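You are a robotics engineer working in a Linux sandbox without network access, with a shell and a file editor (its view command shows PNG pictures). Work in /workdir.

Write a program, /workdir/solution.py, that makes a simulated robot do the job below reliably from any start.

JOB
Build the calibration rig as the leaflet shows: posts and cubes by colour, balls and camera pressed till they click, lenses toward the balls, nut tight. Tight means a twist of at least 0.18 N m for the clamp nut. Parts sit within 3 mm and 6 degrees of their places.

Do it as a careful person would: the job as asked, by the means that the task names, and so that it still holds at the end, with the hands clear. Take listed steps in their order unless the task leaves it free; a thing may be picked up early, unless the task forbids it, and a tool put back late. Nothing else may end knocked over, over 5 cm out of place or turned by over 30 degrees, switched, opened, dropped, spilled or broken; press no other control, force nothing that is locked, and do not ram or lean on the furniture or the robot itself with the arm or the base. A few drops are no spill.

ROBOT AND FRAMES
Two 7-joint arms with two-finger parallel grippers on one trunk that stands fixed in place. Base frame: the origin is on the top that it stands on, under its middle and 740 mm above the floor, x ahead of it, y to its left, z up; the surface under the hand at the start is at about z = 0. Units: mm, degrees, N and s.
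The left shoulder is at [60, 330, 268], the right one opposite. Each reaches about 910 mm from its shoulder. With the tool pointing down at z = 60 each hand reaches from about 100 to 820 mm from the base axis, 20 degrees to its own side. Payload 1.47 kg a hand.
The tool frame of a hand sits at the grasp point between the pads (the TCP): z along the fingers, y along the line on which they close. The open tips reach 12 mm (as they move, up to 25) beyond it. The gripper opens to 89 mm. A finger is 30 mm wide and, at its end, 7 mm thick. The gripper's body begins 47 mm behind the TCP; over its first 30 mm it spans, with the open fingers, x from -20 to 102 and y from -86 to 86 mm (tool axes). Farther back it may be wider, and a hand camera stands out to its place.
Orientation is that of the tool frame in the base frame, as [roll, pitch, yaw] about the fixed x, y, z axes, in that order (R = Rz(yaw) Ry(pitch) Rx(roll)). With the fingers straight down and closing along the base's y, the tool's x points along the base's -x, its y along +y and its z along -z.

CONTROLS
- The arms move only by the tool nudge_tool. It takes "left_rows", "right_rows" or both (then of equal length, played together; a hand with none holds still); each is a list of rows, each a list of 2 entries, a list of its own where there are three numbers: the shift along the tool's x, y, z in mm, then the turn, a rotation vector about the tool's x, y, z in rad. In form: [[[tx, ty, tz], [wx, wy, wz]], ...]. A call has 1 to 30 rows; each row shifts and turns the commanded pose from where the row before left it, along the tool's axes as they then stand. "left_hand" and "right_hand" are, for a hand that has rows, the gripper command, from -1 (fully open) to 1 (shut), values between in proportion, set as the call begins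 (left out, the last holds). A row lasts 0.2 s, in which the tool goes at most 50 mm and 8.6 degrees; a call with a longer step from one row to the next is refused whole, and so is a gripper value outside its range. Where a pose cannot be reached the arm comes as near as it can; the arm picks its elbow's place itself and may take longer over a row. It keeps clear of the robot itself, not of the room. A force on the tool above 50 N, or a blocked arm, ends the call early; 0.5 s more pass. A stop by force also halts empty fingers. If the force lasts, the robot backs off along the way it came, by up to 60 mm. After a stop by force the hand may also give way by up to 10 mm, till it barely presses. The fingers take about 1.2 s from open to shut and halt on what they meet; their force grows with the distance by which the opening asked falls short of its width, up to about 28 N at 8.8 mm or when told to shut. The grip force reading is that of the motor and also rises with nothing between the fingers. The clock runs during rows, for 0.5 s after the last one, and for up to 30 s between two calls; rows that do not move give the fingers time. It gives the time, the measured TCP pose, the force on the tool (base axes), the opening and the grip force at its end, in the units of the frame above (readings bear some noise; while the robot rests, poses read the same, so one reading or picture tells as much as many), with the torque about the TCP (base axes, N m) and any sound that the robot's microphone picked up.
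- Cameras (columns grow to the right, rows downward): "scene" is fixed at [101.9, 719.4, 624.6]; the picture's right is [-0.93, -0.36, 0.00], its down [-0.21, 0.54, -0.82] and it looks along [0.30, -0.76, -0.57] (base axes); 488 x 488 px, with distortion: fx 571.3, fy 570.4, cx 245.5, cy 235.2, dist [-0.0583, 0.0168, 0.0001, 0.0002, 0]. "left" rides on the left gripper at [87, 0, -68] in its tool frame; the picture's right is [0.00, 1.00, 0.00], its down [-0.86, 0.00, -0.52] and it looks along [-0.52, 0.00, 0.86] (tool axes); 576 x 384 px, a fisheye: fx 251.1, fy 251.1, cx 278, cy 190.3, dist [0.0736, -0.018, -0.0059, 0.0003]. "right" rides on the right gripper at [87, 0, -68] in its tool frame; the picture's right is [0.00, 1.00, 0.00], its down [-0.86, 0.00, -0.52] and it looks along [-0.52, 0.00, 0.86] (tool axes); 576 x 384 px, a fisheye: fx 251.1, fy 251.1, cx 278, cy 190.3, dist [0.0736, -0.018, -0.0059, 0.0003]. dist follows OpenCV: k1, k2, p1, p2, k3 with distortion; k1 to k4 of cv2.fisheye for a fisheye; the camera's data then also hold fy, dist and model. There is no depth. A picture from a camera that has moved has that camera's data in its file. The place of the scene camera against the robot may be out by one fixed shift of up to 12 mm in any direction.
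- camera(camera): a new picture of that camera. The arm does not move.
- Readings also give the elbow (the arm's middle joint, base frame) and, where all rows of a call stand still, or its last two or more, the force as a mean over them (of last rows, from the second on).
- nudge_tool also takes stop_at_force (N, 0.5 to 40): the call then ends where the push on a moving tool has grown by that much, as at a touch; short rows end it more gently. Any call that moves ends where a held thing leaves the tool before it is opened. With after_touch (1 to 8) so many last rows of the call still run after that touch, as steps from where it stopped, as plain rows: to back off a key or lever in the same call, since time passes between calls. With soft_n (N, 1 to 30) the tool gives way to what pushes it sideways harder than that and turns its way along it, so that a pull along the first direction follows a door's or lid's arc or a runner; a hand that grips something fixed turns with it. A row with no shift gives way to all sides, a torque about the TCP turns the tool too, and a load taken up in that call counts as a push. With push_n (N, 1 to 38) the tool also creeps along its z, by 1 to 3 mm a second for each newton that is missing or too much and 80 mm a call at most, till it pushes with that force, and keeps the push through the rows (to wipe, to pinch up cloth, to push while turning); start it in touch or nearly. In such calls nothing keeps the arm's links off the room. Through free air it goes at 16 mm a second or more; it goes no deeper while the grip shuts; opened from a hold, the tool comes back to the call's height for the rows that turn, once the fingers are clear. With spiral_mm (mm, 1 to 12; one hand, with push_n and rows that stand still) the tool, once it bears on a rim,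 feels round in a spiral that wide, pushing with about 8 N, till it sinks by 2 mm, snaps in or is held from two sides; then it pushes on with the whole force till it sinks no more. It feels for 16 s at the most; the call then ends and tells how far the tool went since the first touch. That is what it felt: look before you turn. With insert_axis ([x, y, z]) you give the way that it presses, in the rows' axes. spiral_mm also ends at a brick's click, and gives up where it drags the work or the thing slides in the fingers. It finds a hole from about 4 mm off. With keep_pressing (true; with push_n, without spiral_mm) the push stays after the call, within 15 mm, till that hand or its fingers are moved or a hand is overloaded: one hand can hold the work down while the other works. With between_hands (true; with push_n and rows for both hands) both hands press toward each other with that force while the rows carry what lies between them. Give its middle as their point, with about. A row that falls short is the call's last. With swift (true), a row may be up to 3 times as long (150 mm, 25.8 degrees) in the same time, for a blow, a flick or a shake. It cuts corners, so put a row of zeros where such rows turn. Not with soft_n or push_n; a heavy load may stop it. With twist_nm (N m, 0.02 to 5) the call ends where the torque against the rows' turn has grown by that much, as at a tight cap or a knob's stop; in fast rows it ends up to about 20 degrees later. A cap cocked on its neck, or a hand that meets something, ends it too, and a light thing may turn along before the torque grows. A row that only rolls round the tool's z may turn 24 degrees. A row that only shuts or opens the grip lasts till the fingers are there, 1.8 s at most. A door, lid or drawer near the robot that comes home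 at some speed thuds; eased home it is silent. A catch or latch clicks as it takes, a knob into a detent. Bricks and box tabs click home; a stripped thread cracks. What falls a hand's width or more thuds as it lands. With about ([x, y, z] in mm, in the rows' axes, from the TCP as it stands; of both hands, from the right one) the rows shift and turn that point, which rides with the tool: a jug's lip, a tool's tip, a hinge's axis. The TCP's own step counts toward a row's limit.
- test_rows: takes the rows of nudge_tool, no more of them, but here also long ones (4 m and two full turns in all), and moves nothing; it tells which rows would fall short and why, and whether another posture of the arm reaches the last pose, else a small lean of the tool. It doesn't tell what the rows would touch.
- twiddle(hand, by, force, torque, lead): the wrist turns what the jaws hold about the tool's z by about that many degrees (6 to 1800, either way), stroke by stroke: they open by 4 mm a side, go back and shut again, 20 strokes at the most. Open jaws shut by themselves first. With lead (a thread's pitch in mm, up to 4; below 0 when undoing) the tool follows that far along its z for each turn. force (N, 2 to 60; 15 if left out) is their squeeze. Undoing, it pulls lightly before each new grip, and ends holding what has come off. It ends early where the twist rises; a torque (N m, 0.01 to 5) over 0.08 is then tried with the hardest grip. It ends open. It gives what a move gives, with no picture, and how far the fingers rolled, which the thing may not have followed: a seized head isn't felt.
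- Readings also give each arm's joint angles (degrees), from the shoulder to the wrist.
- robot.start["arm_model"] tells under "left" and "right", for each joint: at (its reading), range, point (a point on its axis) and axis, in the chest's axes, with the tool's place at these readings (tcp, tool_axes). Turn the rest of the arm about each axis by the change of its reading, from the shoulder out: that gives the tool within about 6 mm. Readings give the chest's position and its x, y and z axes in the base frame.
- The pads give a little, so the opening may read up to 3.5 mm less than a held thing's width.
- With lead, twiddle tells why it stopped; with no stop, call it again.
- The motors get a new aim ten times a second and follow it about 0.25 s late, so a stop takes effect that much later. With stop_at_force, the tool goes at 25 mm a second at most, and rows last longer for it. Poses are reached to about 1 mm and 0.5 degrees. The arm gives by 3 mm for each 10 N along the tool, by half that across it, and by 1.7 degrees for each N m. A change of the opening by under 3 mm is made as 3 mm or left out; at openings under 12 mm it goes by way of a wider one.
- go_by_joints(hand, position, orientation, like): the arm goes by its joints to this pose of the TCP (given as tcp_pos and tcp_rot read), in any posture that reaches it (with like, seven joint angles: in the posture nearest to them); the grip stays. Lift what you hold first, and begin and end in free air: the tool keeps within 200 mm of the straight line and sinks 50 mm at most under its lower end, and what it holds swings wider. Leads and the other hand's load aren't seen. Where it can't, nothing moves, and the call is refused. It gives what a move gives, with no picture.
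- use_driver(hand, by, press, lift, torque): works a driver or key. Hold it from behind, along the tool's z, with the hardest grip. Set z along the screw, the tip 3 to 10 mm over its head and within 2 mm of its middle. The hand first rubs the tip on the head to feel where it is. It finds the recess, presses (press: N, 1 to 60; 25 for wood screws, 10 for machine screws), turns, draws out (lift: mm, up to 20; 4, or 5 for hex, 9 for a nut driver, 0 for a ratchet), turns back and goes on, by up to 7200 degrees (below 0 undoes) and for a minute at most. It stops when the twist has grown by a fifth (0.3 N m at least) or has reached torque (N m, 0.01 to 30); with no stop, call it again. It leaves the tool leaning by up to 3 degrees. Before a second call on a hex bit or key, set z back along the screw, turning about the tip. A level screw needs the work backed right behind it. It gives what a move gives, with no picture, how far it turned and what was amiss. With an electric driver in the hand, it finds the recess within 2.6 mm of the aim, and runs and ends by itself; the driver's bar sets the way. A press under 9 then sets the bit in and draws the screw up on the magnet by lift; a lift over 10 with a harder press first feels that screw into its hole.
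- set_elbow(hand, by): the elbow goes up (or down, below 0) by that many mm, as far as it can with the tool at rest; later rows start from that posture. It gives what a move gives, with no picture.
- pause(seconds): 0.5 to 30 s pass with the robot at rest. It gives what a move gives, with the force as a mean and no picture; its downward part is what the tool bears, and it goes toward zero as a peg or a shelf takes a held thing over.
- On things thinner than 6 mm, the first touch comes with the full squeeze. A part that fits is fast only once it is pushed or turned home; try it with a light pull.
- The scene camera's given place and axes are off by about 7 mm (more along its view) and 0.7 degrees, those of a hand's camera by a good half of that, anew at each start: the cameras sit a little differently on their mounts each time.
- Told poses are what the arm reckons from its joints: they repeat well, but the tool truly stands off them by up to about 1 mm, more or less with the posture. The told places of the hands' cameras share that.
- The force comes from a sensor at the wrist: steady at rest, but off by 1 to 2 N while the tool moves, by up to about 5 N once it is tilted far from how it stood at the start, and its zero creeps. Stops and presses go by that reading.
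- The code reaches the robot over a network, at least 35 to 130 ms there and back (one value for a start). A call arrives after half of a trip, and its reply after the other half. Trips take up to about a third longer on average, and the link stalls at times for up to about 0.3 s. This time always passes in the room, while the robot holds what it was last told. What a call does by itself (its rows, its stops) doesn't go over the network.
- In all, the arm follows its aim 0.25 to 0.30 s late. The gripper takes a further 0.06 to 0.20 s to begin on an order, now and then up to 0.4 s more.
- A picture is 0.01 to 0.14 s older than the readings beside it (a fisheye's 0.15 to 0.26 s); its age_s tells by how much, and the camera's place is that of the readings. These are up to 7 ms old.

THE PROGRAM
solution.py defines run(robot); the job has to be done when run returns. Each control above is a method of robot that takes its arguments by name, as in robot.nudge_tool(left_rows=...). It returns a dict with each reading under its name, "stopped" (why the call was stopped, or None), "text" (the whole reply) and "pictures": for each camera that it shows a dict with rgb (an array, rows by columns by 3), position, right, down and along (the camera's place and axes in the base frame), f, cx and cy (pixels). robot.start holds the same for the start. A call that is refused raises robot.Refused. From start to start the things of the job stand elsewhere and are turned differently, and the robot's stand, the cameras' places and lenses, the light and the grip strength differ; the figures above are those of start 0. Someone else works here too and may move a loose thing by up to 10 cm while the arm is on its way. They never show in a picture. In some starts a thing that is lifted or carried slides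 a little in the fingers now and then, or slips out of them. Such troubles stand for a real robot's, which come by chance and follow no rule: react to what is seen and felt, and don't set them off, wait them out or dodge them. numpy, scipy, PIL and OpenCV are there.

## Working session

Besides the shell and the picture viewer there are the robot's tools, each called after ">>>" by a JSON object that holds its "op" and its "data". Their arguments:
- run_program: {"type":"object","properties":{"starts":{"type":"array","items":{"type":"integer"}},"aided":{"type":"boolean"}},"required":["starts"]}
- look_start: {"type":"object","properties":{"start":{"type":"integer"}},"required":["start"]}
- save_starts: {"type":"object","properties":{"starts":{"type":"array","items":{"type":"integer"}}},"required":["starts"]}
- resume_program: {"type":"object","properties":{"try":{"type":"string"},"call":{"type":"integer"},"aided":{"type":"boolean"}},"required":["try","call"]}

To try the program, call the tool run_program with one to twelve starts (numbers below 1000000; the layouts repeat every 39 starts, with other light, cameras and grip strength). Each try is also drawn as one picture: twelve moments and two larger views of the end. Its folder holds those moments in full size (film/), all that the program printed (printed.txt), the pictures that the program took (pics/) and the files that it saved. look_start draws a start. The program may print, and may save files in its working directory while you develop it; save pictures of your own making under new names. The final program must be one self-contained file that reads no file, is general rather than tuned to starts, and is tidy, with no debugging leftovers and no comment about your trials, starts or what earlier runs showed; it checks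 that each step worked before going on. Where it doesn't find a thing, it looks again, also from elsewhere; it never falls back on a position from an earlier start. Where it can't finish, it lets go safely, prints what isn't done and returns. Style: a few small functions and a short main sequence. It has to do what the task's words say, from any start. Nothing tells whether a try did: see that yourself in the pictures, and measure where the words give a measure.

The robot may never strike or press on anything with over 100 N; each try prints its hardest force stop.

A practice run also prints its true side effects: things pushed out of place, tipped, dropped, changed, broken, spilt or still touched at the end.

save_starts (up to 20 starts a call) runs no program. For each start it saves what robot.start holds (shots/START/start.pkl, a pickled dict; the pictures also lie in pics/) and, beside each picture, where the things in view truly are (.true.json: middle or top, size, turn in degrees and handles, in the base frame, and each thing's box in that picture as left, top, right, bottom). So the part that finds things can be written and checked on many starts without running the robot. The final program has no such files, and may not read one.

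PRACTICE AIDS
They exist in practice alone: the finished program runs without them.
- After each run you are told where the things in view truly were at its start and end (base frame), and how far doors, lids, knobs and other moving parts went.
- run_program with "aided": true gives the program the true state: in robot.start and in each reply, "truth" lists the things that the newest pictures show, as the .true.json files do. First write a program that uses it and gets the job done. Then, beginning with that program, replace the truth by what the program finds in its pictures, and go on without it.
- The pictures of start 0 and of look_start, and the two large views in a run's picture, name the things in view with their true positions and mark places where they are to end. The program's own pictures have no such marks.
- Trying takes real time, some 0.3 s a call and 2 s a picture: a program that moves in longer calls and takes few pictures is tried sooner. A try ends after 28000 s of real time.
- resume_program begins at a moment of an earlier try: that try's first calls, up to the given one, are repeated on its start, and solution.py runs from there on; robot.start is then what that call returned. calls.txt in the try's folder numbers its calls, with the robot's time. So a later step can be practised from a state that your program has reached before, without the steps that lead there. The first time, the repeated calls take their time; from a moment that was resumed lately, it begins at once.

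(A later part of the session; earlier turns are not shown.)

View /tmp/zoom_047.png

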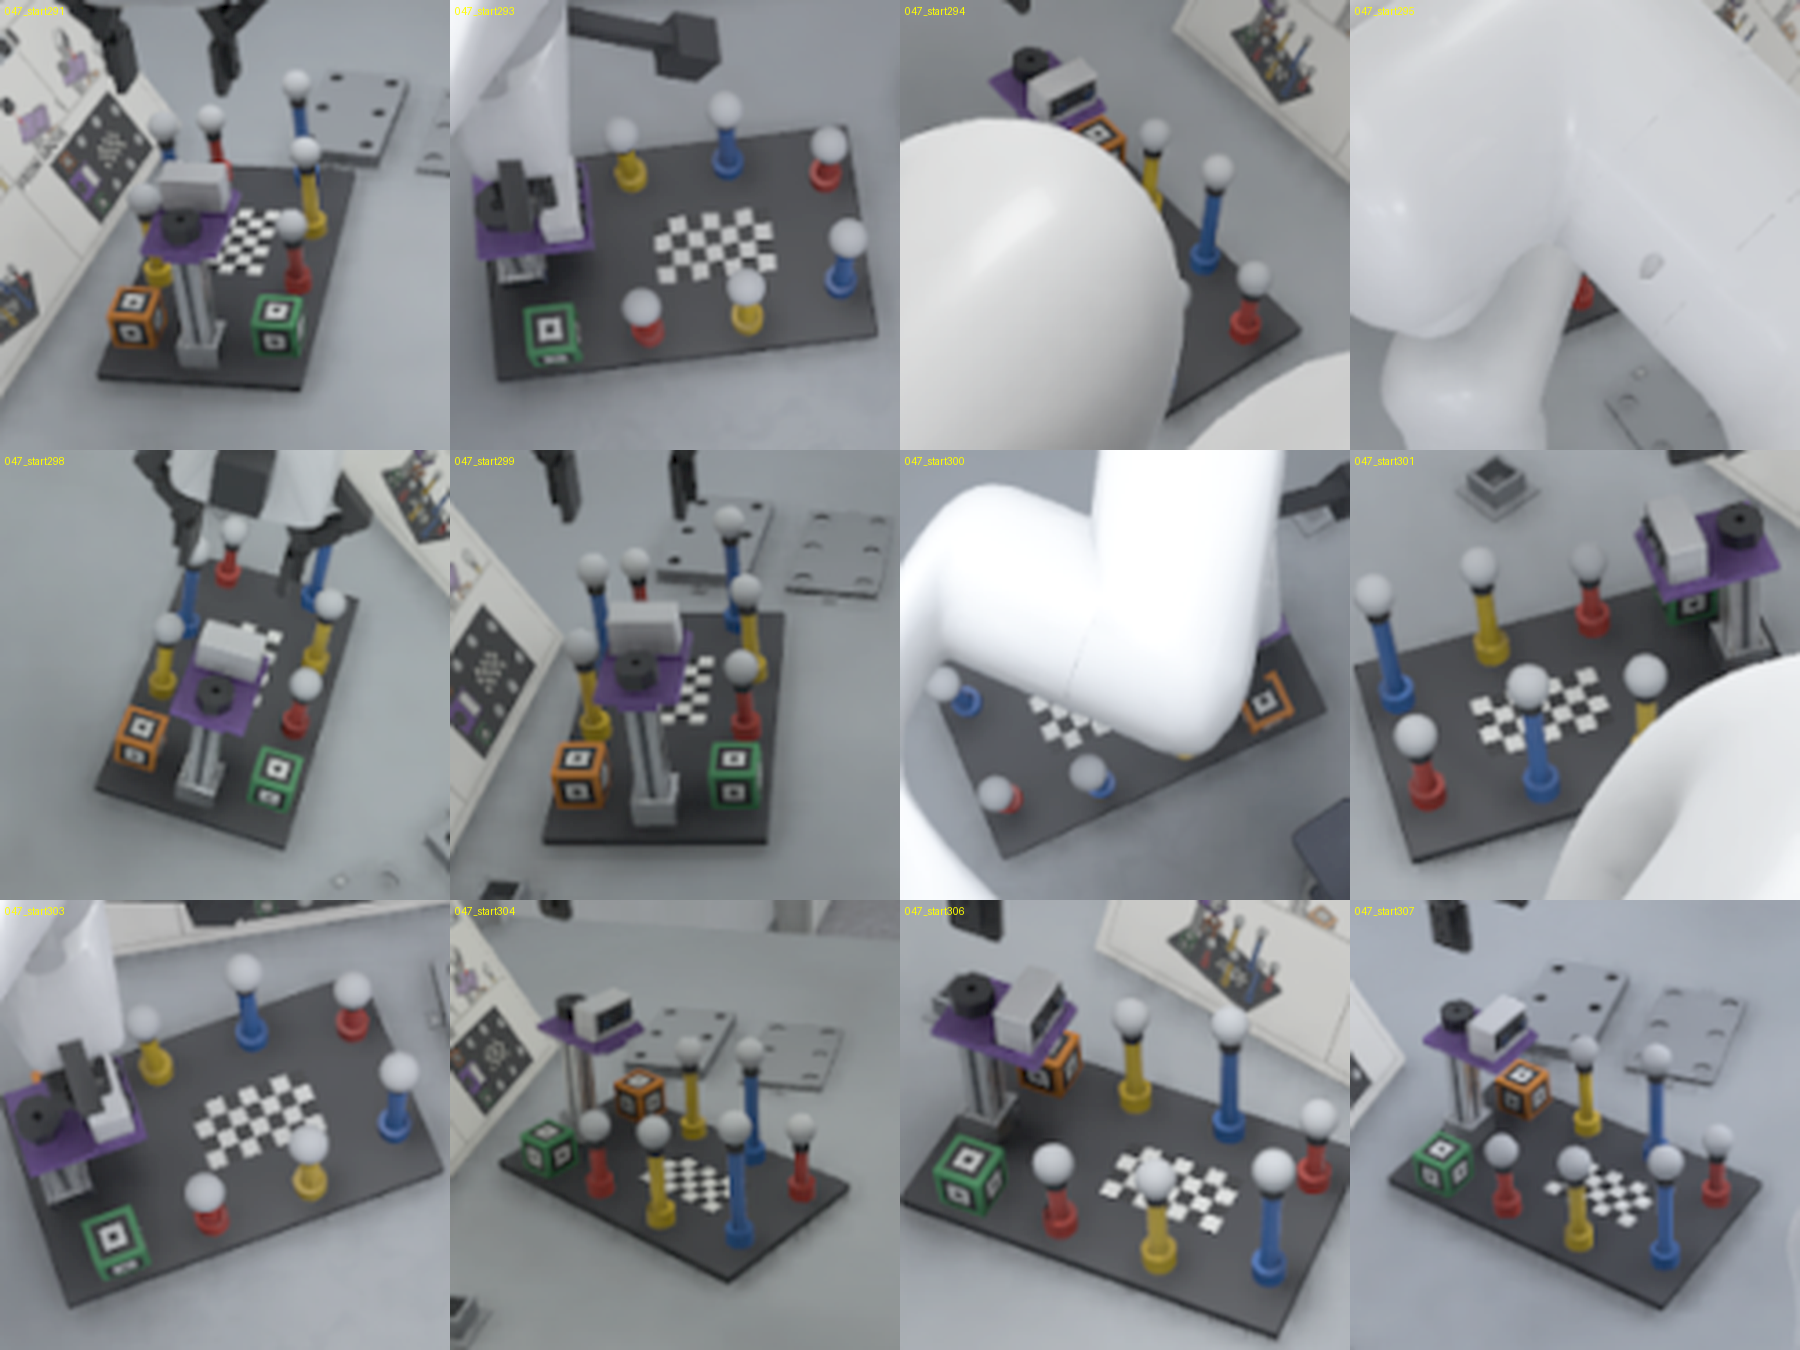

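View /tmp/late_047.png

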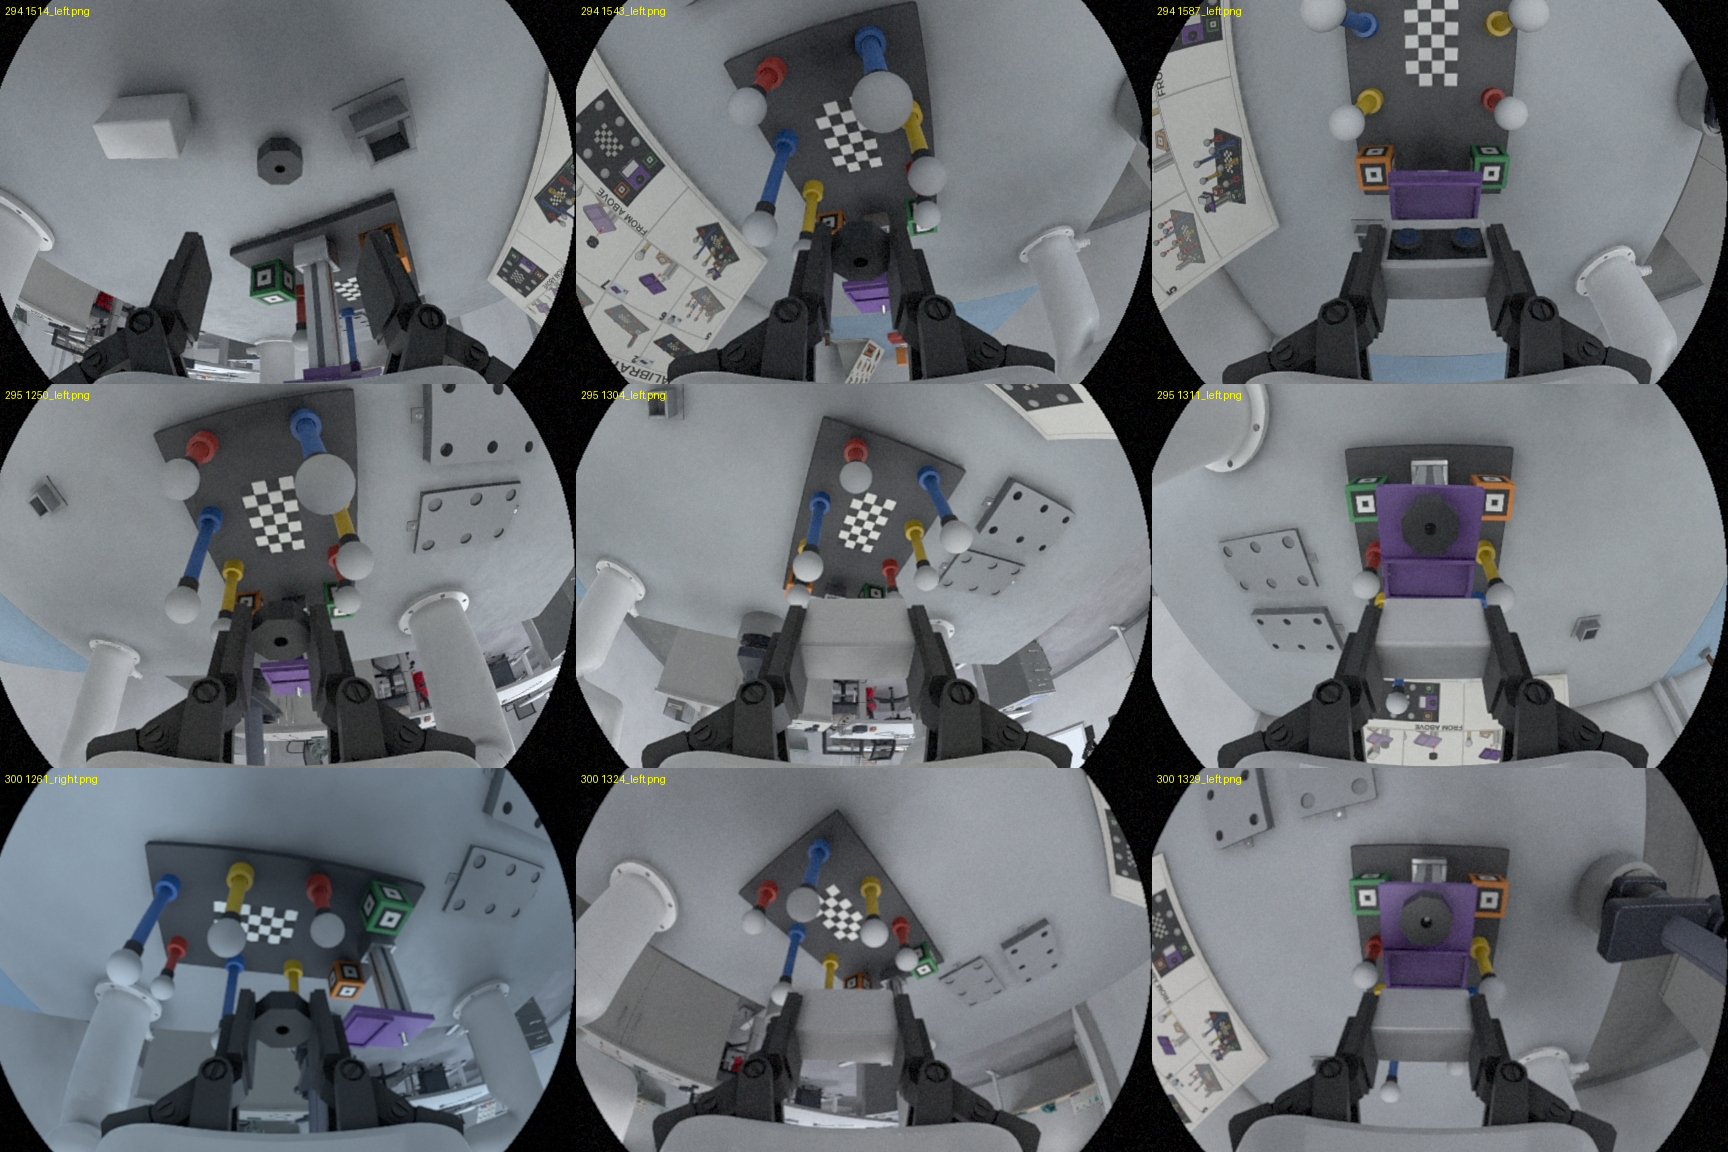

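```bash
cd /workdir && python -m py_compile solution.py && wc -l solution.py && grep -nE "^(import|from) " solution.py; echo ---; grep -nEi "open\(|pickle|json|imwrite|\.save|truth|debug|TODO|trial|earlier run|start [0-9]|time\.sleep" solution.py; echo ---; grep -n "print(" solution.py; cmp solution.py runs/047_start307/solution.py && echo "identical to the tested file"; cat runs/04[567]_*/printed.txt | sed 's/^[a-z ]*: //' | sort | uniq -c | sort -rn
```

```text
1652 solution.py
6:from contextlib import contextmanager, suppress
7:from dataclasses import dataclass, replace
8:from functools import cached_property, lru_cache
9:from itertools import product
11:import cv2
12:import numpy as np
13:from scipy.ndimage import map_coordinates, maximum_filter1d
14:from scipy.optimize import least_squares
15:from scipy.spatial import ConvexHull, cKDTree
16:from scipy.spatial.transform import Rotation
---
409:        trials = shape.moved(np.repeat(frames, 40, 0), steps)
411:        scores = score(shape, trials, views, slack).reshape(-1, 40)
412:        frames = trials[40 * np.arange(len(frames)) + scores.argmax(1)][np.argsort(-scores.max(1))]
439:    def misses(trial):
440:        moved = shape.moved(frame, trial * leeway)
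---
1626:            print(f"{kind.name}: {lost}")
1629:            print(f"{kind.name}: {setback}")
1649:        print("Done: the rig is built.")
1651:        print(f"Not done ({setback}):", ", ".join(kind.name for kind in ORDER if bench.missing(kind)))
identical to the tested file
     36 Done: the rig is built.
     24 no grip reaches it
     22 it isn't where it was seen
     12 it slipped out of the fingers
      7 it has moved
      3 it was pushed out of a tight spot
      2 the arm has no free way
      2 it didn't click
      1 the hand fell short of its pose
      1 something is in the fingers' way
```

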